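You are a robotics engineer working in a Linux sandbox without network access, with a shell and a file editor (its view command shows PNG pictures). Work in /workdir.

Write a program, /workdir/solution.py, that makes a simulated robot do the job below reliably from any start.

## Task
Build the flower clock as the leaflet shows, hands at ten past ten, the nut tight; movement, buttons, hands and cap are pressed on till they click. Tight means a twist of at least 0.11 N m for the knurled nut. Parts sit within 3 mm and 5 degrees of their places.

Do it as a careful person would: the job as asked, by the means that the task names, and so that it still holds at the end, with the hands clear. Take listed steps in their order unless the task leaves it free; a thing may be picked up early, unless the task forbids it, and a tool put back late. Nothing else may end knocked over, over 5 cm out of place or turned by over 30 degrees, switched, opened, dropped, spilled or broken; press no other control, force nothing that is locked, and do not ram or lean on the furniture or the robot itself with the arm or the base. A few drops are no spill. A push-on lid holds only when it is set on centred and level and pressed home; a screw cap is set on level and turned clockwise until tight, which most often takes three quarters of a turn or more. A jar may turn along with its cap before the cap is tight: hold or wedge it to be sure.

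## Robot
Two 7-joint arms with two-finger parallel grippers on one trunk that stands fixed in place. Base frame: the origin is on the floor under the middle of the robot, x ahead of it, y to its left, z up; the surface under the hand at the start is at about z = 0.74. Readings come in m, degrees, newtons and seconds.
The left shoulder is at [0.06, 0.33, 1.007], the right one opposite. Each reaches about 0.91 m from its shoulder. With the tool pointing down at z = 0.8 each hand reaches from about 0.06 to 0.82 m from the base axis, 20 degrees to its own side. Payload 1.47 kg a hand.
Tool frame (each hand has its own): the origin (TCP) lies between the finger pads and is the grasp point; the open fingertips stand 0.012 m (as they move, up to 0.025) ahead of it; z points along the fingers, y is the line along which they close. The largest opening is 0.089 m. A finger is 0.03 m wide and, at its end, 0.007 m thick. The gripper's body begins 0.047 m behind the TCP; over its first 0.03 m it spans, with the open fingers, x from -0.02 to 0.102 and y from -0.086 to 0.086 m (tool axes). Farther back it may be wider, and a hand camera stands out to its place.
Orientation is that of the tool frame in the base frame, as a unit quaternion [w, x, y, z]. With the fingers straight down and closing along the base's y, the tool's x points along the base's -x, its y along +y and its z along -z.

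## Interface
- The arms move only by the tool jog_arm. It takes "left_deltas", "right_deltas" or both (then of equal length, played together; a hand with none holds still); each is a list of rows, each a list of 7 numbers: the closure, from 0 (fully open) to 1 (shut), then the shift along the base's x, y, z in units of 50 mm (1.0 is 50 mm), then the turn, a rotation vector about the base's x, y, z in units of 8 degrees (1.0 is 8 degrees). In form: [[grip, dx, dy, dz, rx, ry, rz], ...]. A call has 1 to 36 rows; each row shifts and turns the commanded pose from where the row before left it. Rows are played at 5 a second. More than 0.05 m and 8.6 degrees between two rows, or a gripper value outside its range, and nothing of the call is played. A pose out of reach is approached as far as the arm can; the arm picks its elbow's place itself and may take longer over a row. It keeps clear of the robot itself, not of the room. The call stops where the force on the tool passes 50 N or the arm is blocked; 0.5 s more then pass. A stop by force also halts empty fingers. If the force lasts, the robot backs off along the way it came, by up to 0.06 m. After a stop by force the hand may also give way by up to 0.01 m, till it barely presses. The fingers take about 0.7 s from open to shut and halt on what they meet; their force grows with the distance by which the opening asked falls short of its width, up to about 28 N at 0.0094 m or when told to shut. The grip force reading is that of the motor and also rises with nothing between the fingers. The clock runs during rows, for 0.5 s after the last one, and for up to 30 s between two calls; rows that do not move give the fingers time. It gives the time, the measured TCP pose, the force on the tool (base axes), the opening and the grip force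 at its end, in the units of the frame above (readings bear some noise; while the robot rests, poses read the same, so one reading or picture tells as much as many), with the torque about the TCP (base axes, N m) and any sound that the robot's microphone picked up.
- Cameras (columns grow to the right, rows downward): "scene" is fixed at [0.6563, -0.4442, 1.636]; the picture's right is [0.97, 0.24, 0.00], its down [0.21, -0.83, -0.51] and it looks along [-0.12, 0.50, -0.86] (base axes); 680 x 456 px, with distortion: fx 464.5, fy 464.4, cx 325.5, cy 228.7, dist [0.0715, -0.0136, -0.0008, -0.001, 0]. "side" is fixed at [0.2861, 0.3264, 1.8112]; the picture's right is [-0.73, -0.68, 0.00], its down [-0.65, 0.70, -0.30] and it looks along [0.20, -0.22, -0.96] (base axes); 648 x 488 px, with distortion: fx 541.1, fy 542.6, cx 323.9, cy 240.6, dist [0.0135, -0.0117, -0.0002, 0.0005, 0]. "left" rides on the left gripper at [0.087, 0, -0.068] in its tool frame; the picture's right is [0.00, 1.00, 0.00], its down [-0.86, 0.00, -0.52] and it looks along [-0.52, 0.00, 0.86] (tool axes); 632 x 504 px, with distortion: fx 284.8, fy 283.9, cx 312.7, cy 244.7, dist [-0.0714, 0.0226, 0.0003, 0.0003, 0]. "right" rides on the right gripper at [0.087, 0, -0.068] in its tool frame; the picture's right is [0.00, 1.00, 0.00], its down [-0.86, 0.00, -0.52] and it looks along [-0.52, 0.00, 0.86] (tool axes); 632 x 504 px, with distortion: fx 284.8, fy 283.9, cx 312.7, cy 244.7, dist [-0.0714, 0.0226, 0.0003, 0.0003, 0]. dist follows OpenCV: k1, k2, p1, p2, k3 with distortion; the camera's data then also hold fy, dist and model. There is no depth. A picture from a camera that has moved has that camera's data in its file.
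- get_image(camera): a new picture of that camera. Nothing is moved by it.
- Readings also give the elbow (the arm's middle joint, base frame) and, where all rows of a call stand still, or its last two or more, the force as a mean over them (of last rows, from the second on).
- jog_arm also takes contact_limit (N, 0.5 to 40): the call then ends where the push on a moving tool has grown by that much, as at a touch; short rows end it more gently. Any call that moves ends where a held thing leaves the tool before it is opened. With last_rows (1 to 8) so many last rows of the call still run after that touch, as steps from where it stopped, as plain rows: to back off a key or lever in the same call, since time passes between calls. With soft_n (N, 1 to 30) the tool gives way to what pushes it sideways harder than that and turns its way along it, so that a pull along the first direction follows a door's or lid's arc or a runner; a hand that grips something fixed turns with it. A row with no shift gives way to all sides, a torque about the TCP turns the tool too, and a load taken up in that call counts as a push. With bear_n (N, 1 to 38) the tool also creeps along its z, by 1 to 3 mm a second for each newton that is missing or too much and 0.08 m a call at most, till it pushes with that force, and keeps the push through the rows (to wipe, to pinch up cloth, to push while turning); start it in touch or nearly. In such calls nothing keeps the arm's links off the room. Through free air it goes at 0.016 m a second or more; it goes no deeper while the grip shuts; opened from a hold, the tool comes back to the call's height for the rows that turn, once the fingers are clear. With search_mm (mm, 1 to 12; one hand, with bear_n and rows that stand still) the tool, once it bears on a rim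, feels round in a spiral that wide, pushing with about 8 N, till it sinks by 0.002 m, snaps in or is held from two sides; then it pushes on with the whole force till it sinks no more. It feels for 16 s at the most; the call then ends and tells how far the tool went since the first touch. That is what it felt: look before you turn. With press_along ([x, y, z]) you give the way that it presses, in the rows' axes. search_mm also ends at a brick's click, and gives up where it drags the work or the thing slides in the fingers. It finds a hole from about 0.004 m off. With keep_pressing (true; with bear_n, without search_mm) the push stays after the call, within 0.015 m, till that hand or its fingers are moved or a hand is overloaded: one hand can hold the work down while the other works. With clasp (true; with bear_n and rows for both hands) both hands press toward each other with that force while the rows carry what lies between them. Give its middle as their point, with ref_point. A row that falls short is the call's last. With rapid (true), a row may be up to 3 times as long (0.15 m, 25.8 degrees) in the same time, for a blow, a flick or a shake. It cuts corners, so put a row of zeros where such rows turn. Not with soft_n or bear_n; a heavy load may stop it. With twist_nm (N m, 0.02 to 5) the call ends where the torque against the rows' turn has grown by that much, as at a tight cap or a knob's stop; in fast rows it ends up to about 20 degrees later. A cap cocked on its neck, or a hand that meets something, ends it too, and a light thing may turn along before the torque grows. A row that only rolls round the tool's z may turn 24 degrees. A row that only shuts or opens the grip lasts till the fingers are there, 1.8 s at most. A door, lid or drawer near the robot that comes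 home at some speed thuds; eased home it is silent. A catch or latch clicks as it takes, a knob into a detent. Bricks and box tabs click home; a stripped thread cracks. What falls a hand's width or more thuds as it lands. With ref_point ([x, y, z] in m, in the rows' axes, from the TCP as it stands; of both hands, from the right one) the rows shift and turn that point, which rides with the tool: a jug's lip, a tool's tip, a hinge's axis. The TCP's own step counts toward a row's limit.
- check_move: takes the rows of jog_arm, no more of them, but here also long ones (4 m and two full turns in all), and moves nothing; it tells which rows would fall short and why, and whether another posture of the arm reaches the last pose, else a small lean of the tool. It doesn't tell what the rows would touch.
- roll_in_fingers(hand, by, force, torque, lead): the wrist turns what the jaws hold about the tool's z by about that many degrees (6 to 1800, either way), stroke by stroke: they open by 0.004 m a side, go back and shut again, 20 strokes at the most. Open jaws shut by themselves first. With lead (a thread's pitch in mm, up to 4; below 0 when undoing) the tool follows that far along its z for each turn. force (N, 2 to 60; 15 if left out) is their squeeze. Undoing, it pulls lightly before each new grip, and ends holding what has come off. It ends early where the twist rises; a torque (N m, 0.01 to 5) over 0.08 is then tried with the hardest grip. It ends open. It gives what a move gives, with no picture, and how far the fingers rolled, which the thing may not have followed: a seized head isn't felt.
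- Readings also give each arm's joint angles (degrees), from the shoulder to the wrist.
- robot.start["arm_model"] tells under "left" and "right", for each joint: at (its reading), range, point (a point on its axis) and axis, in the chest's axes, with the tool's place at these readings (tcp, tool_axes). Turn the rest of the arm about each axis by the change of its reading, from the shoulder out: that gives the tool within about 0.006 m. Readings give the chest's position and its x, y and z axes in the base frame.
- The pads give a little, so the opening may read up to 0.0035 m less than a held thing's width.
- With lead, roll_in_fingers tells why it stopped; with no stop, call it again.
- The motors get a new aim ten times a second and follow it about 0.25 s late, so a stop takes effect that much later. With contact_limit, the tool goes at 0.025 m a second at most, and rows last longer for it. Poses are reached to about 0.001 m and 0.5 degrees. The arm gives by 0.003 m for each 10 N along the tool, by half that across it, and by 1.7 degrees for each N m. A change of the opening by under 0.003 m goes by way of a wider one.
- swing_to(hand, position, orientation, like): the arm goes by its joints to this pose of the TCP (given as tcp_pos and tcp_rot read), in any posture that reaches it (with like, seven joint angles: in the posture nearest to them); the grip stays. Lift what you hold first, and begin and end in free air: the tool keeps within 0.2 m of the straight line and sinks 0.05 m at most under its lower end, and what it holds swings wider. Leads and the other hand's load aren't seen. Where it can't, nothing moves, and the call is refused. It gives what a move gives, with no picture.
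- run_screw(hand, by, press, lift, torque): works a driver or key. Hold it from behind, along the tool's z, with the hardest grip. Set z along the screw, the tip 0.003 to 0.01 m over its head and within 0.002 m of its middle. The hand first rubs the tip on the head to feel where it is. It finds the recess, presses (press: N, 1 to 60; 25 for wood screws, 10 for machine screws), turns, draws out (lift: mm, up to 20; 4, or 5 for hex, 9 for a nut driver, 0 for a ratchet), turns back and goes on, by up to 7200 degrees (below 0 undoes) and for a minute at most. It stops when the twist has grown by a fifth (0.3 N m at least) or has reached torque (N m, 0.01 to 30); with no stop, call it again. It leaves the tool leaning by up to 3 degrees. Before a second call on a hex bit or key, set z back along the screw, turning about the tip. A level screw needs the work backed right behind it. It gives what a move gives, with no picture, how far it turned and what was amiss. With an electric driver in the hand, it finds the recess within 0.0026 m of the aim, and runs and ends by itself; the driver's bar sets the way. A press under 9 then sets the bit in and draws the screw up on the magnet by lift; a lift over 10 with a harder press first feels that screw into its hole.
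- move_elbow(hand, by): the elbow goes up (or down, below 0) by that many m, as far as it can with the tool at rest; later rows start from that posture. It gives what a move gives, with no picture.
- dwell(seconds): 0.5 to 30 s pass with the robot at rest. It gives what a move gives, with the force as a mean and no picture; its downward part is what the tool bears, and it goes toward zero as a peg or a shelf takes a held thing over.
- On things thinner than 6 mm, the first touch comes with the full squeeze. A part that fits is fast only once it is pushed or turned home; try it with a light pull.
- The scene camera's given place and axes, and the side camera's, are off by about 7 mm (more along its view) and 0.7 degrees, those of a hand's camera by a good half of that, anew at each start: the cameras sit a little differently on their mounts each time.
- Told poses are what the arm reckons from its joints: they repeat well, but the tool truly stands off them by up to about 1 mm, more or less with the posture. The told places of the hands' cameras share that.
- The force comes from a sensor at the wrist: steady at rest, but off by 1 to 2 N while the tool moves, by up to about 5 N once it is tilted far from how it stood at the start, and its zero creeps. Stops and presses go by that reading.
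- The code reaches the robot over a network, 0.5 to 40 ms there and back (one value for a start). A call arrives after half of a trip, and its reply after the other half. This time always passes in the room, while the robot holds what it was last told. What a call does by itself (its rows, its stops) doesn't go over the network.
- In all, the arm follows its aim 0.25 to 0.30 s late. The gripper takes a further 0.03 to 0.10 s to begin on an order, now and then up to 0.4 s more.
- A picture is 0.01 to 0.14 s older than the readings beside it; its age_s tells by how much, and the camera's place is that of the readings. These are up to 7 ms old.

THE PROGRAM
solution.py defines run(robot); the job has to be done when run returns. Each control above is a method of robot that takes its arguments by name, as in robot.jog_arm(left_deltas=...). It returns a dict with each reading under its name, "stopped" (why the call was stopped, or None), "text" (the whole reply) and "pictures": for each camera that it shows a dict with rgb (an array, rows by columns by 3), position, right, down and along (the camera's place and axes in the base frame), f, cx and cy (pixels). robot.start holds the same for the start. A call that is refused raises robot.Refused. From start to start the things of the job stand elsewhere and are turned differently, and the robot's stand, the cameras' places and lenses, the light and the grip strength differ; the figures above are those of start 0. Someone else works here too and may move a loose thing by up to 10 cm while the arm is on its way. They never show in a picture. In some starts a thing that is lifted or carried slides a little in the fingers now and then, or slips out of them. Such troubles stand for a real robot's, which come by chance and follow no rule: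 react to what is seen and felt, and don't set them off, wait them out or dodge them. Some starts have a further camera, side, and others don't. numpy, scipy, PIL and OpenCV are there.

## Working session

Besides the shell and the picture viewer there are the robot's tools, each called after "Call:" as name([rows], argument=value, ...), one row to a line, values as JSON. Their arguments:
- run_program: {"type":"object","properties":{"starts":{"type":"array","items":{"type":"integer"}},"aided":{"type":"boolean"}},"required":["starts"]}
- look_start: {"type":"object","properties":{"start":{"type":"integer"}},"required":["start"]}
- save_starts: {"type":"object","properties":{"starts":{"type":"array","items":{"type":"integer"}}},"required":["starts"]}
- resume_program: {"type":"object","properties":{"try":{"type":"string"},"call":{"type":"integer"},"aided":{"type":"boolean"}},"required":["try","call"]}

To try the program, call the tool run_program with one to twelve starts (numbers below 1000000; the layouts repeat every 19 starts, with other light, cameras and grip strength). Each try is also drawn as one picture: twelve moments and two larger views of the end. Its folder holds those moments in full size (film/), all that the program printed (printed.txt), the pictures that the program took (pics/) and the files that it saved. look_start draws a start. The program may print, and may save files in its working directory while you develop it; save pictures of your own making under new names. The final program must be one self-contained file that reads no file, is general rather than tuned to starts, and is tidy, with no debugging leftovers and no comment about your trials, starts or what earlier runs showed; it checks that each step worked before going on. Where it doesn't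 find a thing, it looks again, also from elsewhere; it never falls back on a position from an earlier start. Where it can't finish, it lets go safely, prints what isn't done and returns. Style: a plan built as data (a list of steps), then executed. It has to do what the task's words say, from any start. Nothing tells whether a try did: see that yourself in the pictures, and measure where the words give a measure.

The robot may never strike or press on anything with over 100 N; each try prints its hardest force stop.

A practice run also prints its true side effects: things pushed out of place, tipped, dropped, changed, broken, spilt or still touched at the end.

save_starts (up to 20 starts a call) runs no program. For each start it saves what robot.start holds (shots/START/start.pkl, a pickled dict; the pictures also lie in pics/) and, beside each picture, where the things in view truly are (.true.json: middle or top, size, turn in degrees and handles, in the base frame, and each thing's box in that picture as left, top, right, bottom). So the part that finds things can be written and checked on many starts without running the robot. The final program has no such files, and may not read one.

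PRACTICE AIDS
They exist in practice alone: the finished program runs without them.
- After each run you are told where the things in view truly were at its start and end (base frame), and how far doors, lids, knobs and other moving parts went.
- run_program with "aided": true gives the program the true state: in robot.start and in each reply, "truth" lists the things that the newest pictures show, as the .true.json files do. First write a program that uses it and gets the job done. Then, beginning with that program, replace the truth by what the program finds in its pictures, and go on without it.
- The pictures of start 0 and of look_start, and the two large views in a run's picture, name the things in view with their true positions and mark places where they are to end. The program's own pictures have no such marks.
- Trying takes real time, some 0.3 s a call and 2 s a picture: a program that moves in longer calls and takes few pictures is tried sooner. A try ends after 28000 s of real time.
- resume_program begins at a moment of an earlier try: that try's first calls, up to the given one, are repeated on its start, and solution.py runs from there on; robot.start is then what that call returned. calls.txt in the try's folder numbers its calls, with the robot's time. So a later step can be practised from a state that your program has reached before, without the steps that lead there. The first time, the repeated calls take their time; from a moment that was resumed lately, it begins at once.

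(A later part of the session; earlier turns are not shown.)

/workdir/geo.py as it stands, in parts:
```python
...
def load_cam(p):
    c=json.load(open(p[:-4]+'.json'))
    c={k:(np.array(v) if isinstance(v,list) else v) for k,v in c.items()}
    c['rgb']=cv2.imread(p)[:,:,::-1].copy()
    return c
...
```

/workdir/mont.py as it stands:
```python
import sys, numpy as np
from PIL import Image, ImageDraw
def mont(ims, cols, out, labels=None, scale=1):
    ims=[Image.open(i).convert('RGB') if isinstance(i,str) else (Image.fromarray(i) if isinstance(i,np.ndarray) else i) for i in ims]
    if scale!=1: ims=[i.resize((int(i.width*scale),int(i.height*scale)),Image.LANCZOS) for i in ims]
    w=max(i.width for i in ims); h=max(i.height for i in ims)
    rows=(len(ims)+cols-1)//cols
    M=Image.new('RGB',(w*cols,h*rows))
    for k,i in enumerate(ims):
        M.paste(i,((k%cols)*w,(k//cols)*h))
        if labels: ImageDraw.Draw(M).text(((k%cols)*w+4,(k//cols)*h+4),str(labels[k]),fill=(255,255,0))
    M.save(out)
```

View /workdir/v/a.png

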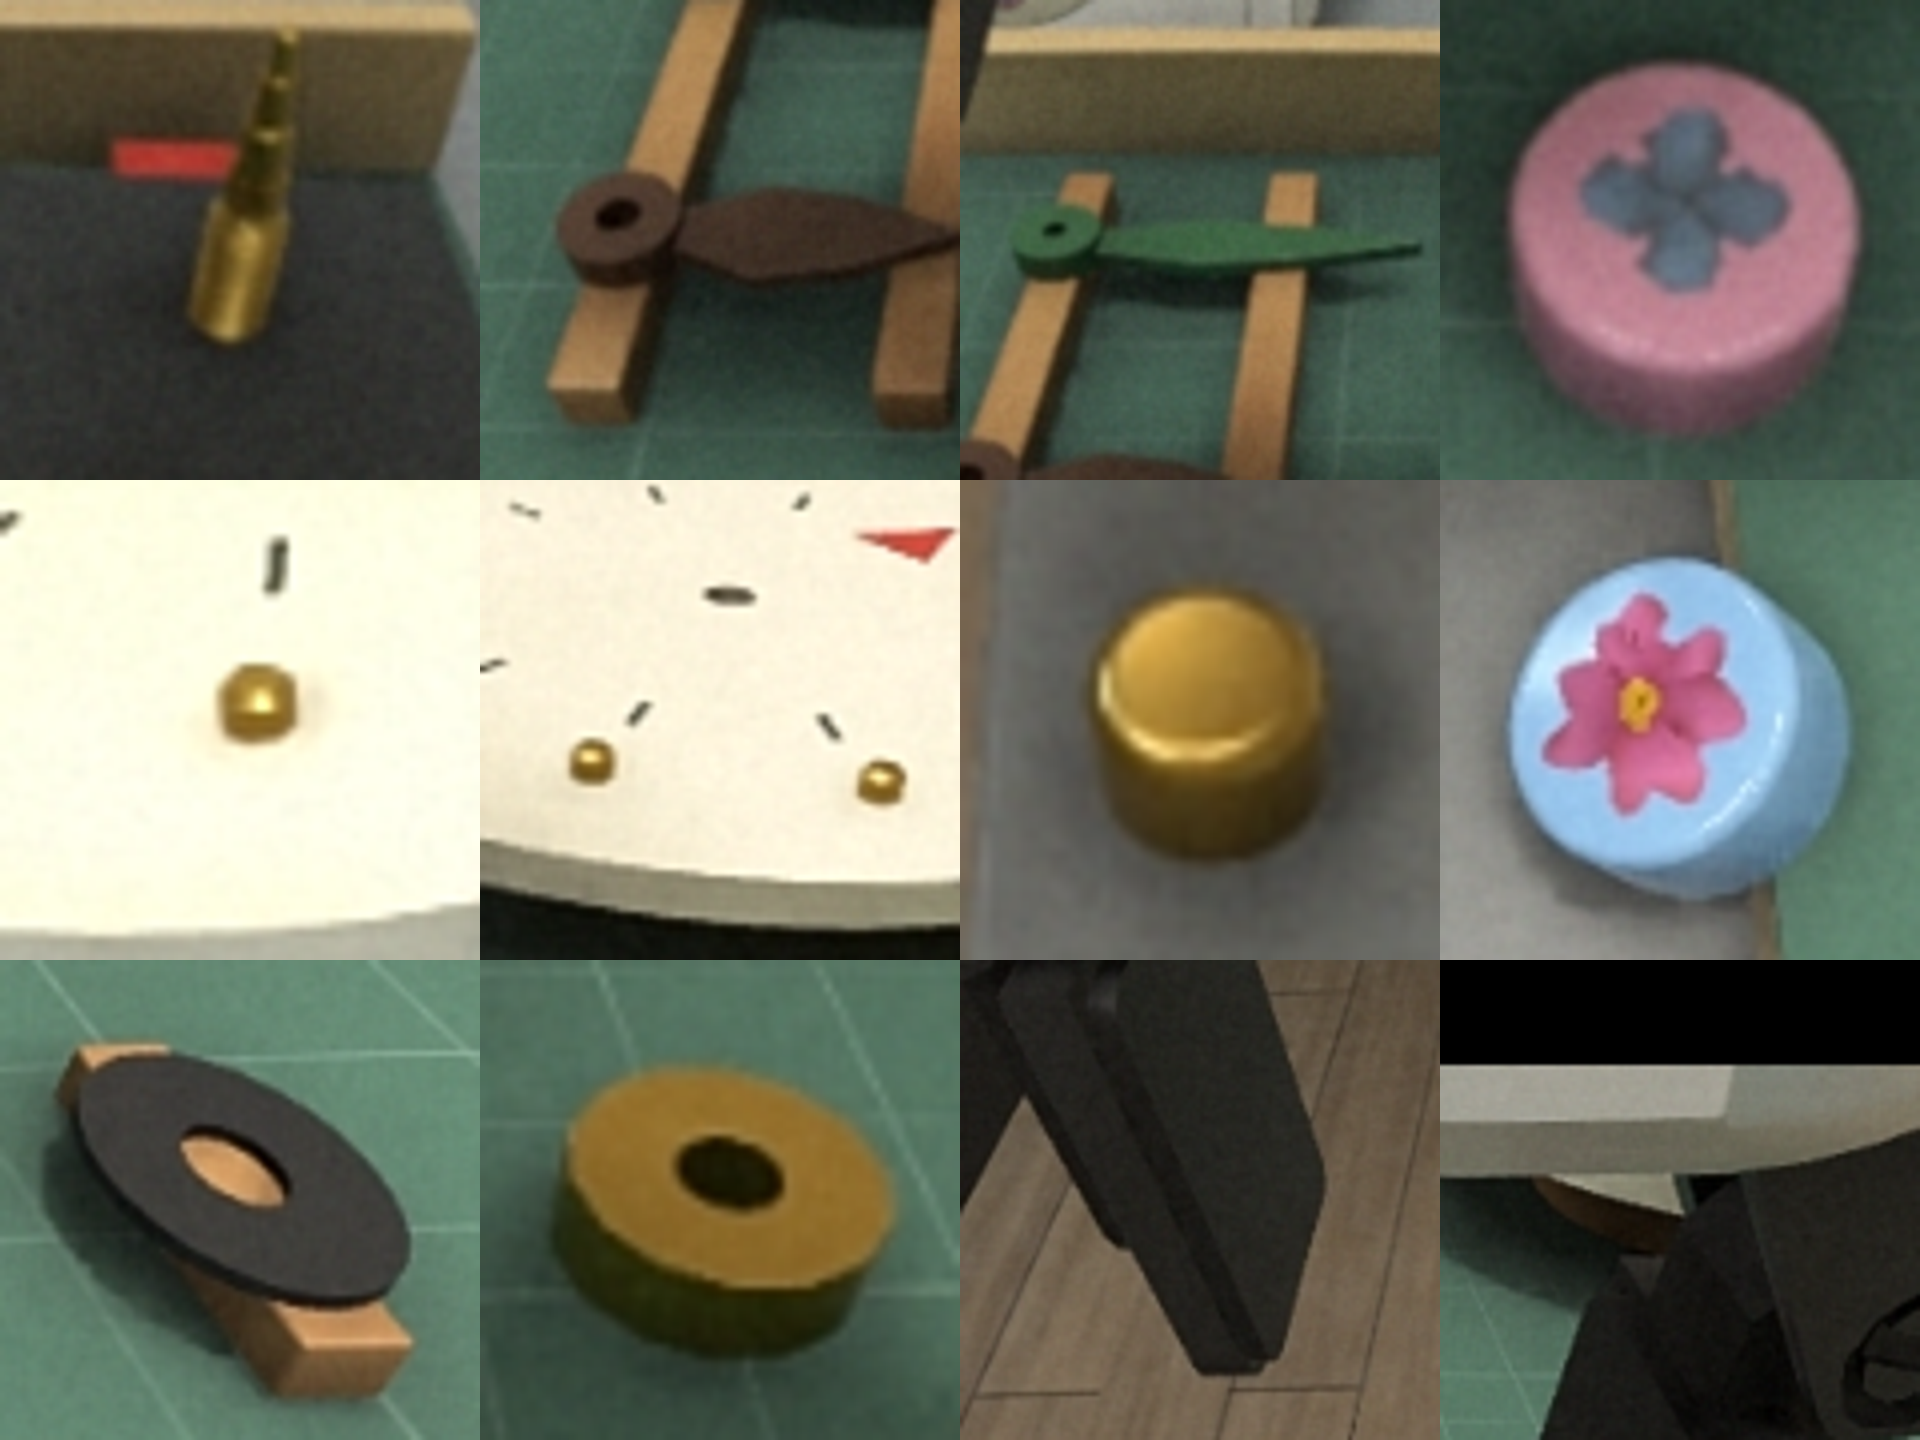

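```bash
cd /workdir; mkdir -p src; cat > src/a_head.py <<'E'
"""Builds the flower clock: movement, washers, dial, nut, twelve buttons, two hands and the cap.

Every part is found with the hand cameras by fitting its known shape to the edges in the pictures.
The job is a list of steps (make_plan); each step is carried out, checked and, if need be, repeated.
Lengths are in metres, angles in degrees, forces in newtons.
"""
import cv2
import numpy as np
from scipy.spatial.transform import Rotation

MM = 0.001
UP = np.array([0.0, 0.0, 1.0])


# ---------------------------------------------------------------- geometry

def unit(v):
    v = np.asarray(v, float)
    return v / max(np.linalg.norm(v), 1e-12)


def wrap(angle):
    return (angle + 180.0) % 360.0 - 180.0


def heading(angle):
    return np.array([np.cos(np.radians(angle)), np.sin(np.radians(angle)), 0.0])


def azimuth(v):
    return float(np.degrees(np.arctan2(v[1], v[0])))


def flat(v):
    return float(np.hypot(v[0], v[1]))


def turn(rotation_vector):
    return Rotation.from_rotvec(rotation_vector, degrees=True).as_matrix()


def turn_of(matrix):
    return Rotation.from_matrix(matrix).as_rotvec(degrees=True)


class Pose:
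    """A rigid frame: origin p, axes in the columns of R."""

    def __init__(self, p=(0, 0, 0), R=None):
        self.p = np.array(p, float)
        self.R = np.eye(3) if R is None else np.array(R, float)

    @classmethod
    def level(cls, p, yaw=0.0):
        return cls(p, turn(UP * yaw))

    def __call__(self, points):
        return np.asarray(points, float) @ self.R.T + self.p

    def __mul__(self, other):
        return Pose(self(other.p), self.R @ other.R)

    def inverse(self):
        return Pose(-self.R.T @ self.p, self.R.T)

    def shifted(self, by):
        return Pose(self.p + by, self.R)

    def nudged(self, step):
        """Shifted by step[:3] and turned about its origin by step[3:], both in the outer axes."""
        return Pose(self.p + step[:3], turn(step[3:]) @ self.R)

    @property
    def yaw(self):
        return azimuth(self.R[:, 0])

    @property
    def tilt(self):
        return float(np.degrees(np.arccos(np.clip(self.R[2, 2], -1, 1))))


def circle(radius, z=0.0, centre=(0, 0), count=72):
    a = np.linspace(0, 2 * np.pi, count, endpoint=False)
    return np.c_[centre[0] + radius * np.cos(a), centre[1] + radius * np.sin(a), np.full(count, z)]


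def lathe(profile, centre=(0, 0), count=72):
    """Points of a round body; profile lists (radius, height) in mm."""
    return np.vstack([circle(r * MM, z * MM, centre, count) for r, z in profile])


def box(xs, ys, zs):
    """Corners of a box whose bounds are given in mm."""
    return np.array([(x, y, z) for x in xs for y in ys for z in zs]) * MM
E
cat > fitdev.py <<'E'
import sys; sys.path.insert(0,'/workdir')
exec(open('/workdir/src/a_head.py').read())
from geo import load_cam
from mont import mont
from PIL import Image
np.set_printoptions(precision=4,suppress=True,linewidth=200)
class V:
    def __init__(s,pic):
        if isinstance(pic,str): pic=load_cam(pic)
        s.pic=pic; s.rgb=pic['rgb']
        u,_,vt=np.linalg.svd(np.array([pic['right'],pic['down'],pic['along']]).T)
        s.told=Pose(pic['position'],u@vt); s.pose=s.told
        s.img=cv2.GaussianBlur(s.rgb.astype(np.float32),(0,0),0.6)
    def fix(s,f): s.pose=s.told*Pose(f[:3],turn(f[3:])); return s
    def project(s,P):
        c=s.pic; q=(np.asarray(P)-s.pose.p)@s.pose.R
        x=q[...,0]/q[...,2]; y=q[...,1]/q[...,2]; r=x*x+y*y
        k1,k2,p1,p2,k3=c['dist']; k=1+k1*r+k2*r*r+k3*r**3
        return np.stack([(x*k+2*p1*x*y+p2*(r+2*x*x))*c['f']+c['cx'],(y*k+p1*(r+2*y*y)+2*p2*x*y)*c['fy']+c['cy']],-1)
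    def rays(s,uv):
        c=s.pic; K=np.array([[c['f'],0,c['cx']],[0,c['fy'],c['cy']],[0,0,1.]])
        n=cv2.undistortPoints(np.array(uv,float).reshape(-1,1,2),K,np.array(c['dist'],float)).reshape(-1,2)
        return np.c_[n,np.ones(len(n))]@s.pose.R.T
    def onz(s,uv,z):
        d=s.rays(uv); return s.pose.p+d*((z-s.pose.p[2])/d[:,2])[:,None]
    def ortho(s,c,z,half,res):
        n=int(2*half/res); g=(np.arange(n)-(n-1)/2)*res
        X=c[0]-g[:,None]+0*g[None]; Y=c[1]-g[None]+0*g[:,None]
        uv=s.project(np.dstack([X,Y,np.full_like(X,z)])).astype(np.float32)
        return cv2.remap(s.rgb,uv[...,0],uv[...,1],cv2.INTER_CUBIC)
def hull_samples(v,P,step=2.0):
    q=(P-v.pose.p)@v.pose.R
    if q[:,2].min()<0.02: return None
    n=(q[:,:2]/q[:,2:]*300).astype(np.float32)
    h=cv2.convexHull(n,returnPoints=False).ravel()
    a=h; b=np.roll(h,-1); L=np.linalg.norm(n[b]-n[a],axis=1); cum=np.r_[0,np.cumsum(L)]
    m=int(np.clip(cum[-1]/step,10,400)); t=(np.arange(m)+.5)*cum[-1]/m
    k=np.clip(np.searchsorted(cum,t)-1,0,len(h)-1); w=(t-cum[k])/L[k]
    a=a[k]; b=b[k]; S=P[a]+(P[b]-P[a])*w[:,None]
    uv=v.project(S); d=v.project(S+0.01*(P[b]-P[a]))-uv; d/=np.linalg.norm(d,axis=1)[:,None]
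    return a,b,w,uv,np.c_[d[:,1],-d[:,0]],np.abs((S-v.pose.p)@v.pose.R[:,:2]/((S-v.pose.p)@v.pose.R[:,2:])).max(1)<1.4
def search(v,uv,nrm,reach):
    t=np.arange(-reach-1,reach+1.01,0.5)
    pts=(uv[:,None]+nrm[:,None]*t[None,:,None]).astype(np.float32)
    pr=cv2.remap(v.img,pts[...,0],pts[...,1],cv2.INTER_CUBIC,borderMode=cv2.BORDER_REPLICATE)
    g=np.linalg.norm(pr[:,2:]-pr[:,:-2],axis=2); t=t[1:-1]
    pk=(g[:,1:-1]>=g[:,:-2])&(g[:,1:-1]>=g[:,2:])
    sc=np.where(pk,g[:,1:-1]*np.exp(-0.5*(t[1:-1]/(0.7*reach))**2),0)
    k=sc.argmax(1)+1; i=np.arange(len(uv))
    l,c,r=g[i,k-1],g[i,k],g[i,k+1]
    off=t[k]+0.25*(l-r)/np.minimum(l-2*c+r,-1e-6)
    return off,np.where(sc.max(1)>0,c,0)
def fingermask(v):
    m=(v.img.max(2)<62).astype(np.uint8); m=cv2.morphologyEx(m,cv2.MORPH_CLOSE,np.ones((5,5)))
    M=np.zeros_like(m)
    for poly in ([(215,300),(170,302),(140,340),(80,410),(0,460),(0,504),(140,504),(210,370)],[(445,300),(405,302),(400,360),(450,470),(480,504),(632,504),(632,470),(530,400)]):
        cv2.fillPoly(M,[np.array(poly)],1)
    M[465:]=1; return M
def solve(views,model,x0,sig,reaches=(6,4,3,2,2,1.5,1.5),fixes=None,verbose=True):
    """model(x,vi)-> list of (points, hidden_by idx list or None for occluder only). fixes(x,vi)->6"""
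    x=np.array(x0,float); sig=np.array(sig,float); free=np.nonzero(sig>0)[0]
    for v in views:
        if not hasattr(v,'mask'): v.mask=fingermask(v)
    for reach in reaches:
        obs=[]
        for vi,v in enumerate(views):
            if fixes: v.fix(fixes(x,vi))
            M=model(x,vi)
            for pi,(P,hid) in enumerate(M):
                if hid is None: continue
                s=hull_samples(v,P)
                if s is None: continue
                a,b,w,uv,nrm,ok=s
                ok&=(uv[:,0]>4)&(uv[:,0]<627)&(uv[:,1]>4)&(uv[:,1]<499)
                ok[ok]&=v.mask[uv[ok,1].astype(int),uv[ok,0].astype(int)]==0
                for j in hid:
                    H=cv2.convexHull(v.project(M[j][0]).astype(np.float32))
                    ok&=np.array([cv2.pointPolygonTest(H,(float(p[0]),float(p[1])),True)<-1.0 for p in uv])
                if ok.sum()<3: continue
                off,st=search(v,uv[ok],nrm[ok],reach); g=st>4
                obs.append((vi,pi,a[ok][g],b[ok][g],w[ok][g],(uv[ok]+nrm[ok]*off[:,None])[g],nrm[ok][g],np.minimum(st[g]/15,1)))
        def res(x):
            Ms=[model(x,vi) for vi in range(len(views))]
            if fixes:
                for vi,v in enumerate(views): v.fix(fixes(x,vi))
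            return np.concatenate([((views[vi].project(Ms[vi][pi][0][a]*(1-w[:,None])+Ms[vi][pi][0][b]*w[:,None])-q)*n).sum(1) for vi,pi,a,b,w,q,n,s in obs])
        W=np.concatenate([o[-1] for o in obs])
        r=res(x); J=np.array([(res(x+np.eye(len(x))[k]*sig[k]*1e-3)-r)/1e-3 for k in free]).T
        d=np.zeros(len(free)); p=(x-x0)[free]/sig[free]
        for it in range(6):
            e=r+J@d; w=W/(1+(e/(0.25*reach))**2)/0.5**2
            H=J.T@(J*w[:,None])+np.eye(len(free)); d=-np.linalg.solve(H,J.T@(w*r)+p)
        x[free]+=d*sig[free]
    e=res(x)
    if verbose: print('n',len(e),'med',np.median(abs(e)),'in0.5',np.mean(abs(e)<.5))
    sd=np.zeros(len(x)); sd[free]=np.sqrt(np.diag(np.linalg.inv(H)))*sig[free]
    return x,sd,obs
def draw(v,pieces,k=4,pad=12,size=None,obs=None):
    S=[]
    for P in pieces:
        s=hull_samples(v,P,1.5)
        if s is not None: S.append(s[3][s[5]])
    S=np.vstack(S); S=S[(S[:,0]>0)&(S[:,0]<631)&(S[:,1]>0)&(S[:,1]<503)]
    if len(S)==0: return np.zeros((50,50,3),np.uint8)
    lo=np.maximum(S.min(0)-pad,0).astype(int); hi=np.minimum(S.max(0)+pad,[632,504]).astype(int)
    if size: k=size/max(hi-lo)
    im=cv2.resize(v.rgb[lo[1]:hi[1],lo[0]:hi[0]],None,fx=k,fy=k,interpolation=cv2.INTER_CUBIC)
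    for p in S: cv2.circle(im,tuple(((p-lo+.5)*k-.5).round().astype(int).tolist()),1,(255,0,0),-1)
    return im[::-1,::-1].copy()
E
cat > t1.py <<'E'
from fitdev import *
P='runs/003_start0/pics/'
L=[V(P+f'{n:03d}_left.png') for n in (29,33,38,42,47,52,56,61)]
# params: fix6, rubber xyz, brass xyz, nut xyz, dial xyz yaw, case xyz yaw, shapes
names='fx fy fz rx ry rz rub_x rub_y rub_z br_x br_y br_z nut_x nut_y nut_z dial_x dial_y dial_z dial_yaw case_x case_y case_z case_yaw rub_R rub_r br_R br_r nut_R nut_r nut_h dial_R dial_t dial_r peg_c peg_r peg_h peg_h0 peg_r1 case_R case_h fr_o fr_i fr_z'.split()
x0=np.array([0,0,0,0,0,0, .432,.265,.759,.492,.265,.759,.552,.265,.757,.552,.42,.778,35, .552,.12,.775,0, 13,4.5,11,4.5,12.5,4,8,95,6,4.5,75,3,5,3,1.8,76,26,32,28.5,-12],float)
sig=np.array([.004]*3+[.5]*3+[.001]*12+[1]+[.003]*3+[1]+[1.]*20)
def model(x,vi):
    d=dict(zip(names,x)); M=[]
    for k,h in (('rub',2),('br',2),('nut',d['nut_h'])):
        p=Pose([d[k+'_x'],d[k+'_y'],d[k+'_z']])
        M+=[(p(lathe([(d[k+'_R'],0),(d[k+'_R'],-h)])),[]),(p(circle(d[k+'_r']*MM)),[])]
    p=Pose.level([d['dial_x'],d['dial_y'],d['dial_z']],d['dial_yaw'])
    M+=[(p(lathe([(d['dial_R'],0),(d['dial_R'],-d['dial_t'])],count=180)),[]),(p(circle(d['dial_r']*MM)),[])]
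    for k in range(12):
        M.append((p(lathe([(d['peg_r'],0),(d['peg_r'],d['peg_h0']),(d['peg_r1'],d['peg_h'])],heading(30*k)*d['peg_c']*MM,36)),[]))
    p=Pose.level([d['case_x'],d['case_y'],d['case_z']],d['case_yaw'])
    M+=[(p(lathe([(d['case_R'],0),(d['case_R'],-d['case_h'])],count=180)),[])]
    o=d['fr_o'];i=d['fr_i']
    M+=[(p(box((-o,o),(-o,o),(d['fr_z'],))),[]),(p(box((-i,i),(-i,i),(d['fr_z'],))),[])]
    return M
if __name__=='__main__':
    x,sd,obs=solve(L,model,x0,sig,reaches=(10,8,6,5,4,3,2,2,1.5,1.5),fixes=lambda x,vi:x[:6])
    for n,a,b in zip(names,x,sd): print(n,round(a,5),round(b,5),end=' | ')
    np.save('v/x1.npy',x)
    mont([draw(L[i],[m[0] for m in model(x,i)],size=950) for i in (0,3,4,5)],2,'v/a.png')
E
python3 t1.py
```

```text
n 5244 med 0.35083170394217683 in0.5 0.5976353928299009
fx 0.00037 4e-05 | fy -0.00167 6e-05 | fz -0.00145 3e-05 | rx 0.50227 0.01443 | ry 0.18754 0.0086 | rz 0.09073 0.00683 | rub_x 0.42955 4e-05 | rub_y 0.2657 5e-05 | rub_z 0.75926 6e-05 | br_x 0.48969 6e-05 | br_y 0.26628 6e-05 | br_z 0.75779 8e-05 | nut_x 0.55403 6e-05 | nut_y 0.267 5e-05 | nut_z 0.75473 7e-05 | dial_x 0.55364 3e-05 | dial_y 0.41754 3e-05 | dial_z 0.77968 6e-05 | dial_yaw 35.42159 0.03315 | case_x 0.54652 2e-05 | case_y 0.11996 2e-05 | case_z 0.7706 8e-05 | case_yaw 0.42086 0.03317 | rub_R 9.84468 0.04034 | rub_r 6.24243 0.05037 | br_R 10.35369 0.05053 | br_r 5.07998 0.0675 | nut_R 8.12633 0.05601 | nut_r 8.17069 0.05003 | nut_h 8.03393 0.12453 | dial_R 93.62189 0.03265 | dial_t 4.78561 0.09101 | dial_r -4.01981 0.0824 | peg_c 71.18518 0.04193 | peg_r 1.56269 0.22763 | peg_h 0.94539 0.08769 | peg_h0 3.0475 0.20727 | peg_r1 -3.28167 0.03026 | case_R 75.98312 0.03499 | case_h 23.77487 0.12029 | fr_o 30.60887 0.01492 | fr_i 30.6079 0.01493 | fr_z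 -7.26552 0.07711 | 
```

View /workdir/v/a.png

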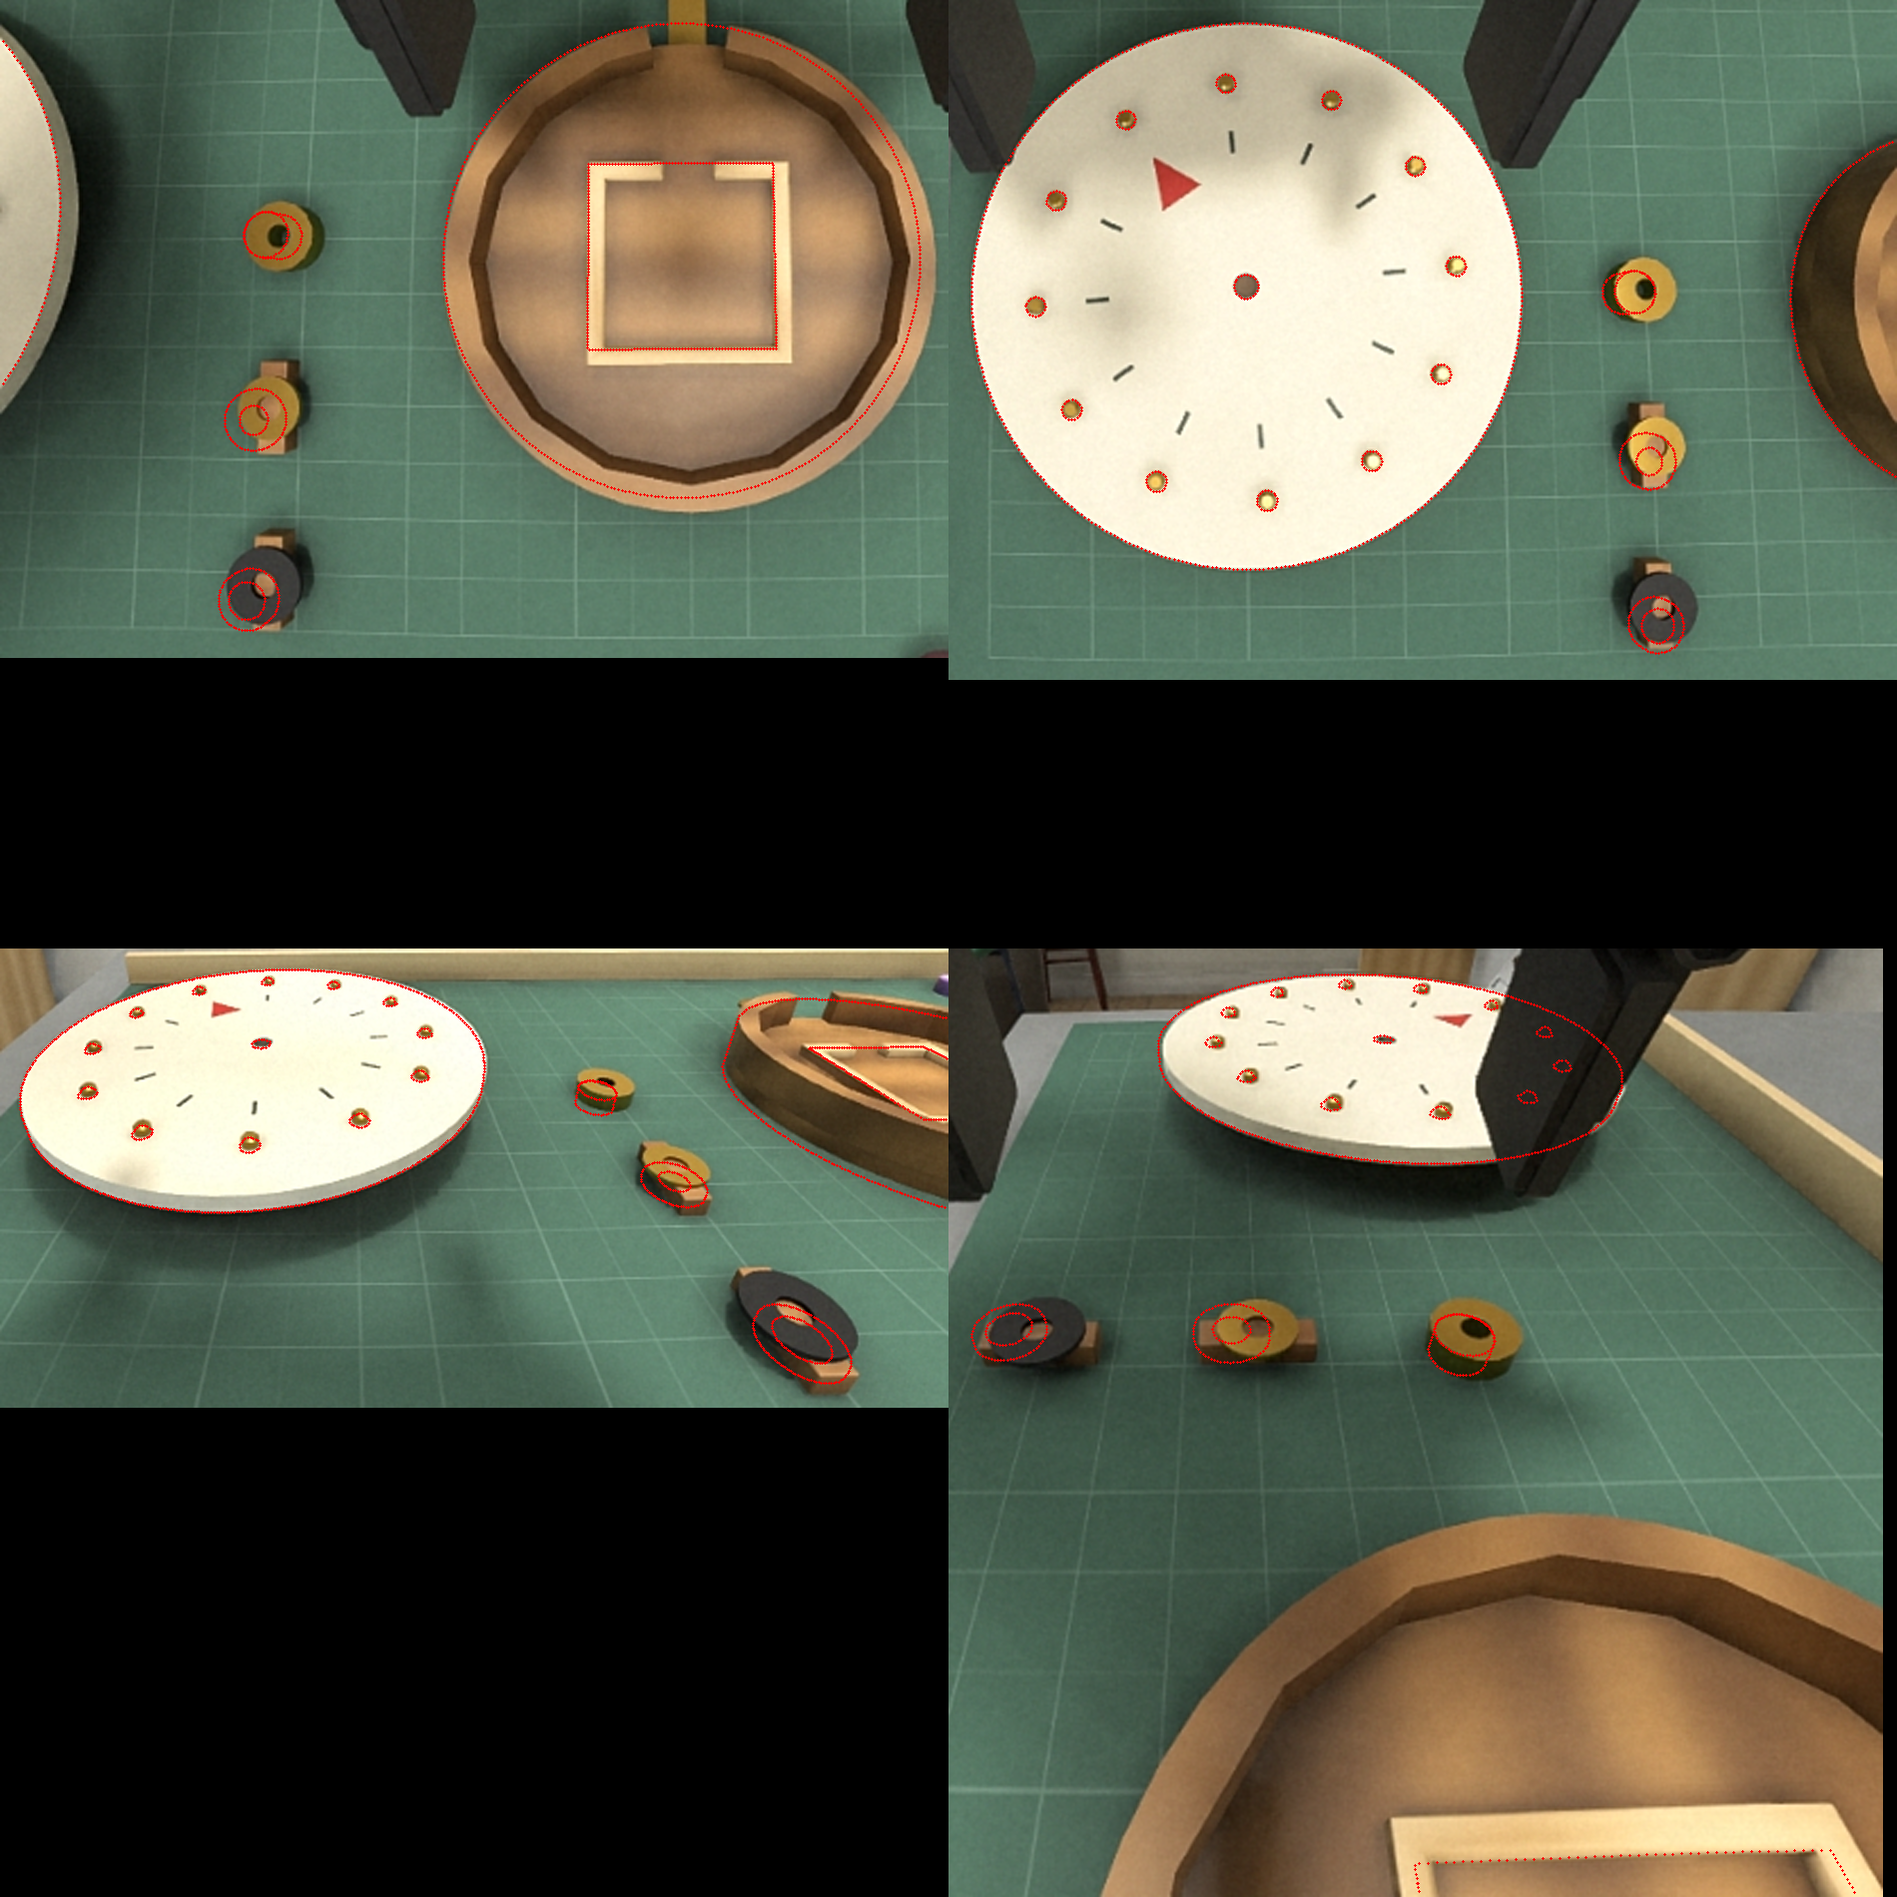

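```bash
cd /workdir; cat > t2.py <<'E'
from t1 import *
from scipy.optimize import least_squares
T={'n':(.552,.265,.757),'b':(.492,.265,.759),'r':(.432,.265,.759),'d':(.552,.42,.778)}
O=[dict(n=(196,380),b=(190,501),r=(187,626)),dict(n=(195,385),b=(133,495),r=(39,665)),dict(n=(486,225),b=(487,369),r=(488,527),d=(67,208)),dict(n=(769,378),b=(776,489),r=(781,603),d=(486,376)),
dict(n=(680,431),b=(735,494),r=(827,610),d=(412,400)),dict(n=(640,379),b=(495,377),r=(349,379),d=(581,188)),dict(n=(843,156),r=(609,149)),dict(n=(775,382),b=(735,296))]
def res(f):
    r=[]
    for v,o in zip(L,O):
        v.fix(f[:6])
        for k,p in o.items(): r+=list(v.project(np.array(T[k])+f[6:])-(np.array([631.5,503.5])-(np.array(p)+.5)/1.5))
    return np.array(r)
s=least_squares(res,np.zeros(9),x_scale=[.001]*3+[.2]*3+[.001]*3); print(s.x,np.std(s.fun))
x0[:6]=s.x[:6]
for k in (6,9,12,15,19): x0[k:k+3]+=s.x[6:]
d=dict(zip(names,range(99)))
x0[d['peg_c']]=72; x0[d['case_R']]=78; x0[d['fr_o']]=33.5; x0[d['fr_z']]=-8; x0[d['case_z']]-=.002
sig[:6]/=4; sig[-20:]=.3
x,sd,obs=solve(L,model,x0,sig,reaches=(4,4,3,3,2,2,1.5,1.5),fixes=lambda x,vi:x[:6])
sig[-20:]=1
x,sd,obs=solve(L,model,x,sig,reaches=(3,2,2,1.5,1.5,1.5,1.2),fixes=lambda x,vi:x[:6])
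for n,a,b in zip(names,x,sd): print(n,round(a,5),end=' | ')
np.save('v/x1.npy',x)
mont([draw(L[i],[m[0] for m in model(x,i)],size=900)[:480] for i in (0,4)],1,'v/a.png')
E
python3 t2.py
```

```text
[ 0.003  -0.0015 -0.0047  0.5931  0.1931  0.3476  0.002   0.0001  0.001 ] 0.5952013811536979
n 5781 med 0.2546274897665764 in0.5 0.7154471544715447
n 5457 med 0.2339265830350018 in0.5 0.7663551401869159
fx 0.00275 | fy -0.003 | fz -0.00484 | rx 0.17022 | ry 0.28772 | rz 0.3943 | rub_x 0.43396 | rub_y 0.26509 | rub_z 0.76012 | br_x 0.49397 | br_y 0.26518 | br_z 0.75985 | nut_x 0.55399 | nut_y 0.26519 | nut_z 0.75828 | dial_x 0.55381 | dial_y 0.42029 | dial_z 0.78059 | dial_yaw 35.08164 | case_x 0.5526 | case_y 0.11985 | case_z 0.77009 | case_yaw 0.07782 | rub_R 12.92967 | rub_r 4.32613 | br_R 10.98931 | br_r 4.30075 | nut_R 12.32444 | nut_r 4.06792 | nut_h 8.05969 | dial_R 94.86627 | dial_t 6.54098 | dial_r 4.19842 | peg_c 71.97107 | peg_r 3.01973 | peg_h 3.75925 | peg_h0 2.43225 | peg_r1 2.08762 | case_R 77.69318 | case_h 22.63397 | fr_o 33.76643 | fr_i 28.16487 | fr_z -6.93934 | 
```

View /workdir/v/a.png

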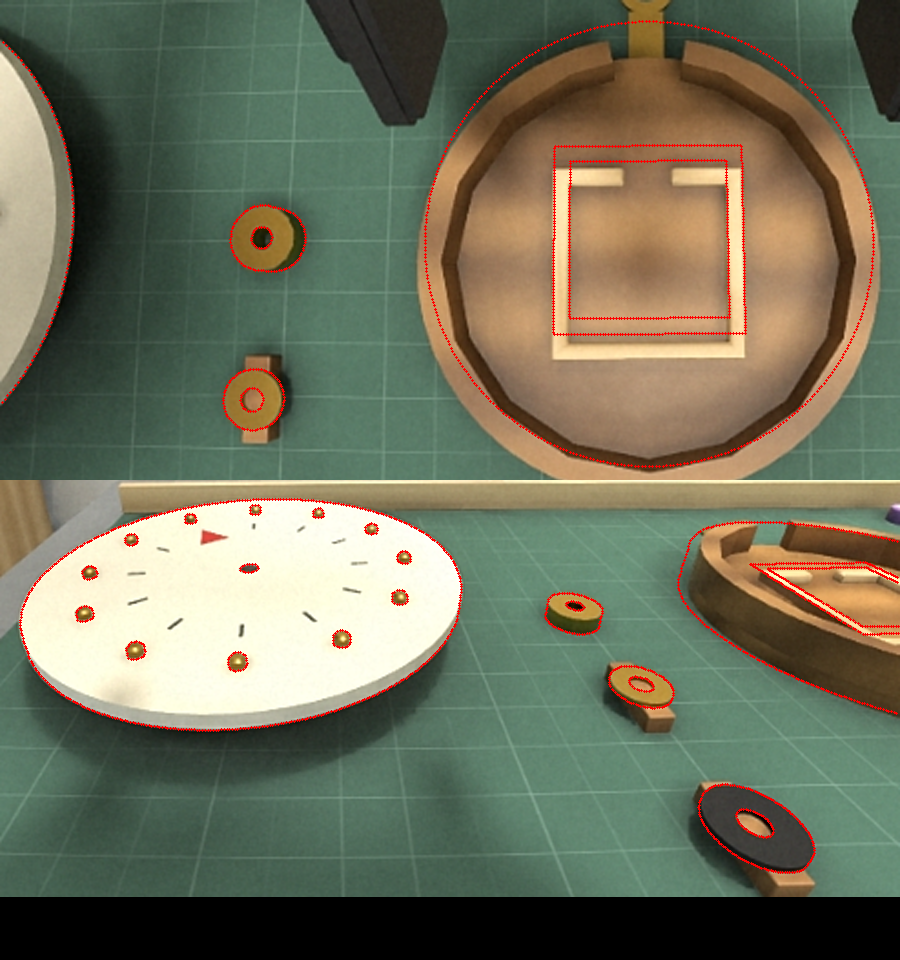

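```bash
cd /workdir; cat > t3.py <<'E'
from t1 import *
x=np.load('v/x1.npy'); d=dict(zip(names,range(99)))
x[d['case_x']]-=.0085; x[d['case_R']]=79.5; x[d['case_z']]=.774; x[d['case_h']]=24; x[d['fr_z']]=-10
x,sd,obs=solve(L,model,x,sig,reaches=(4,3,3,2,2,2,1.5,1.5,1.5,1.2),fixes=lambda x,vi:x[:6])
for n,a,b in zip(names,x,sd): print(n,round(a,5),end=' | ')
print()
np.save('v/x3.npy',x)
def tri(obs):
    A=np.zeros((3,3)); b=np.zeros(3)
    for v,p in obs:
        d=unit(v.rays(np.array([631.5,503.5])-(np.array(p)+.5)/1.5)[0]); M=np.eye(3)-np.outer(d,d); A+=M; b+=M@v.pose.p
    return np.linalg.solve(A,b)
print('hanger ring',tri([(L[0],(486,191)),(L[1],(482,271)),(L[7],(488,613))]))
print('rim notch outer L',tri([(L[0],(458,232)),(L[1],(459,272)),(L[7],(524,503))]))
print('rim notch outer R',tri([(L[0],(514,231)),(L[1],(507,271)),(L[7],(451,503))]))
print('frame notch',L[0].onz(np.array([631.5,503.5])-(np.array([(468,327),(505,327),(472,225),(498,225)])+.5)/1.5,x[d['case_z']]+x[d['fr_z']]*MM))
print('floor corner',tri([(L[1],(436+0,296)),(L[0],(436,263))]))
print('triangle',Pose.level(x[15:18],x[18]).inverse()(L[3].onz(np.array([631.5,503.5])-(np.array([(420,285),(453,304),(426,322),(475,266),(476,281)])+.5)/1.5,x[17])))
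print('rail top',tri([(L[0],(486,64)),(L[1],(486,200))]), tri([(L[0],(486,83)),(L[1],(486,207))]))
print('block',tri([(L[2],(475,331)),(L[5],(535,371))]),tri([(L[2],(499,409)),(L[5],(457,384))]))
mont([draw(L[i],[m[0] for m in model(x,i)[-3:]],size=620)[:560] for i in (0,1,7)],3,'v/a.png')
E
python3 t3.py
```

```text
n 6644 med 0.1859440611846908 in0.5 0.8454244431065623
fx 0.00307 | fy -0.00337 | fz -0.00492 | rx 0.11198 | ry 0.22608 | rz 0.41029 | rub_x 0.43376 | rub_y 0.26527 | rub_z 0.75992 | br_x 0.49383 | br_y 0.26528 | br_z 0.75967 | nut_x 0.55389 | nut_y 0.26528 | nut_z 0.75811 | dial_x 0.55368 | dial_y 0.42038 | dial_z 0.7806 | dial_yaw 35.0431 | case_x 0.5439 | case_y 0.1201 | case_z 0.77513 | case_yaw -0.00048 | rub_R 12.9542 | rub_r 4.32884 | br_R 11.01317 | br_r 4.32696 | nut_R 12.32626 | nut_r 4.06303 | nut_h 8.04996 | dial_R 94.88035 | dial_t 6.63987 | dial_r 4.21543 | peg_c 72.00405 | peg_r 3.02958 | peg_h 3.61793 | peg_h0 2.38648 | peg_r1 2.17679 | case_R 77.97787 | case_h 25.29113 | fr_o 33.85771 | fr_i 28.41109 | fr_z -11.62232 | 
hanger ring [0.6544 0.1199 0.7513]
rim notch outer L [0.6203 0.1332 0.7748]
rim notch outer R [0.6204 0.1067 0.7751]
frame notch [[0.5778 0.129  0.7635]
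 [0.5777 0.1113 0.7635]
 [0.6292 0.127  0.7635]
 [0.6291 0.1142 0.7635]]
floor corner [0.6081 0.145  0.7678]
triangle [[ 0.0549  0.0002  0.    ]
 [ 0.0376 -0.0075  0.    ]
 [ 0.0379  0.0083  0.    ]
 [ 0.047  -0.0274  0.    ]
 [ 0.0405 -0.0233  0.    ]]
rail top [0.7118 0.118  0.7713] [0.7005 0.1182 0.7718]
block [0.5101 0.2698 0.7583] [0.4784 0.2608 0.7601]
```

View /workdir/v/a.png

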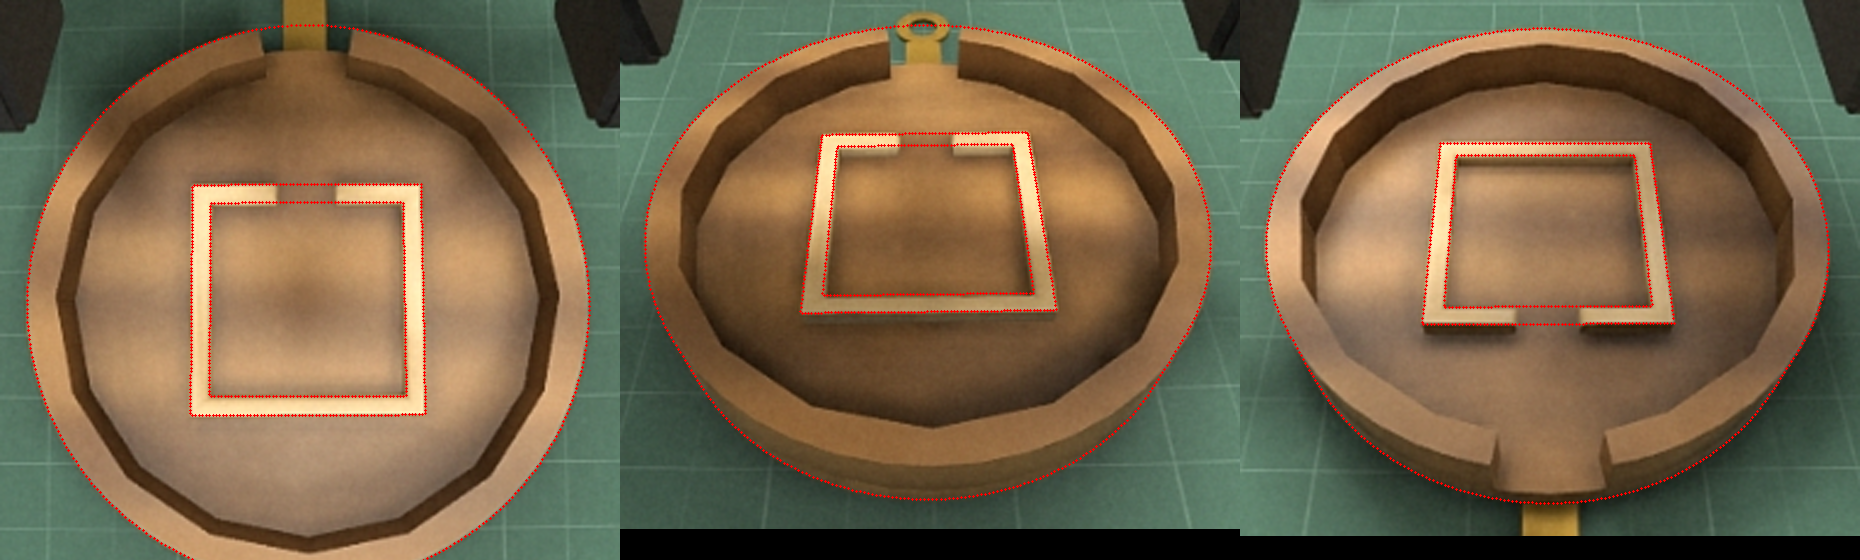

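```bash
cd /workdir; cat > t4.py <<'E'
from fitdev import *
from scipy.optimize import least_squares
P='runs/003_start0/pics/'
L=[V(P+f'{n:03d}_right.png') for n in (5,9,14,18)]
def px(p): return np.array([631.5,503.5])-(np.array(p)+.5)/1.5
T={'pink':(.576,-.222,.759),'yel':(.667,-.097,.759),'blue':(.623,-.069,.759),'pur':(.674,-.039,.759),'yel2':(.531,-.297,.759),'blue2':(.567,-.044,.759)}
O=[dict(pink=(376,598),yel=(79,335)),dict(pink=(508,541),yel=(259,350),blue=(194,437),pur=(150,337),yel2=(674,642),blue2=(130,554)),dict(pink=(506,508),yel=(232,326),blue=(118,394),pur=(124,320),yel2=(816,662)),dict(pink=(392,556),yel=(397,322),blue=(314,331),pur=(359,284),yel2=(110,656),blue2=(210,353))]
def res(f):
    r=[]
    for v,o in zip(L,O):
        v.fix(f[:6])
        for k,p in o.items(): r+=list(v.project(np.array(T[k])+f[6:])-px(p))
    return np.r_[r,f[:3]/.004,f[3:6]/.4,f[6:]/.001]
s=least_squares(res,np.zeros(9),x_scale=[.001]*3+[.2]*3+[.001]*3); print(s.x,np.std(s.fun))
names='fx fy fz rx ry rz bz bR bH bf'.split()+[k+c for k in T for c in 'xy']
x0=np.r_[s.x[:6],.749+s.x[8],12,10,1,np.concatenate([np.array(T[k][:2])+s.x[6:8] for k in T])]
sig=np.r_[[.002]*3,[.3]*3,.001,.5,.5,.3,[.001]*12]
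def model(x,vi):
    R,H,f=x[7:10]
    return [(lathe([(R-.3*f,0),(R,f),(R,H-f),(R-.3*f,H-.3*f),(R-f,H)])+[x[10+2*k],x[11+2*k],x[6]],[]) for k in range(6)]
x,sd,obs=solve(L,model,x0,sig,reaches=(3,2,2,1.5,1.5,1.5,1.2),fixes=lambda x,vi:x[:6])
for n,a,b in zip(names,x,sd): print(n,round(a,5),round(b,5),end=' | ')
print(); np.save('v/x4.npy',x)
def tri(*obs):
    A=np.zeros((3,3)); b=np.zeros(3)
    for i,p in obs:
        v=L[i]; d=unit(v.rays(px(p))[0]); M=np.eye(3)-np.outer(d,d); A+=M; b+=M@v.pose.p
    X=np.linalg.solve(A,b); return X,np.array([np.linalg.norm(L[i].project(X)-px(p)) for i,p in obs]).round(1)
print('hour hole',*tri((0,(187,482)),(1,(363,463)),(2,(316,412)),(3,(372,412))))
print('hour tip',*tri((0,(303,486)),(1,(447,464)),(2,(429,418)),(3,(420,461))))
print('min hole',*tri((0,(212,341)),(1,(368,354)),(2,(348,326)),(3,(450,366))))
print('min tip',*tri((0,(362,345)),(1,(484,356)),(2,(475,333)),(3,(526,424))))
print('mov corner',*tri((0,(405,447)),(1,(527,435)),(2,(520,382)),(3,(496,492))))
print('mov corner',*tri((0,(568,455)),(1,(644,438)),(2,(664,387)),(3,(600,579))))
print('mov corner',*tri((0,(569,305)),(1,(642,326)),(2,(636,304)),(3,(682,502))))
print('shaft tip',*tri((0,(492,335)),(1,(606,362)),(2,(600,268)),(3,(608,445))))
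print('tab',*tri((0,(473,276)),(1,(568,301)),(2,(557,295)),(3,(630,441))))
print('tab',*tri((0,(516,277)),(1,(600,302)),(3,(657,460))))
print('rack',*tri((0,(181,539)),(1,(357,504)),(2,(296,463)),(3,(336,438))))
print('rack',*tri((0,(300,542)),(1,(447,505)),(2,(421,465)),(3,(385,492))))
print('rack',*tri((0,(325,293)),(1,(450,314)),(2,(438,308)),(3,(528,390))))
hh=tri((0,(187,482)),(1,(363,463)),(2,(316,412)),(3,(372,412)))[0]
im=L[0].ortho(hh+[.025,-.025,0],hh[2]-.001,.045,.0001)
for k in range(0,900,100): im[k,::6]=255; im[::6,k]=255
mont([im,draw(L[2],[model(x,0)[0][0]],size=500)],2,'v/a.png')
E
python3 t4.py
```

```text
[-0.0041 -0.0681 -0.011  -9.137   5.2157 -2.5771 -0.0433  0.016  -0.005 ] 23.890482923673723
n 609 med 0.4731370130466177 in0.5 0.5205254515599343
fx -0.00406 0.0003 | fy -0.07017 0.00023 | fz -0.0112 0.00036 | rx -9.50517 0.04889 | ry 5.05703 0.06317 | rz -2.61048 0.0675 | bz 0.74377 0.00021 | bR 12.15059 0.0472 | bH 9.47977 0.18143 | bf 1.04164 0.2097 | pinkx 0.53192 0.00016 | pinky -0.20623 0.0002 | yelx 0.62451 0.0002 | yely -0.0794 0.00027 | bluex 0.57929 0.00021 | bluey -0.05429 0.00028 | purx 0.63044 0.00027 | pury -0.02306 0.00037 | yel2x 0.48682 0.00026 | yel2y -0.28119 0.00026 | blue2x 0.52358 0.00027 | blue2y -0.02924 0.00027 | 
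hour hole [ 0.5762 -0.1378  0.7332] [30.6  4.9  8.  19. ]
hour tip [ 0.5795 -0.185   0.7272] [26.4  5.8  7.2 21.3]
min hole [ 0.6407 -0.1304  0.7376] [24.7  2.4  5.7 15.1]
min tip [ 0.6462 -0.1993  0.7286] [19.2  2.4  6.6 16.8]
mov corner [ 0.5979 -0.2268  0.73  ] [22.5  3.  10.2 23.3]
mov corner [ 0.5984 -0.2914  0.731 ] [19.2  3.1 12.3 24.3]
mov corner [ 0.665  -0.292   0.7351] [ 8.2  1.1 12.4 16.4]
shaft tip [ 0.6296 -0.2627  0.7678] [19.   3.9 14.4 25.3]
tab [ 0.6839 -0.2481  0.7315] [11.8  0.9  9.8 15.5]
tab [ 0.6945 -0.2684  0.7136] [7.6 3.2 5. ]
rack [ 0.5536 -0.1362  0.7253] [30.8  6.3 10.5 18.4]
rack [ 0.5572 -0.1863  0.7217] [27.8  6.   8.2 22.5]
rack [ 0.6737 -0.1748  0.7295] [17.7  0.9  6.2 14.3]
```

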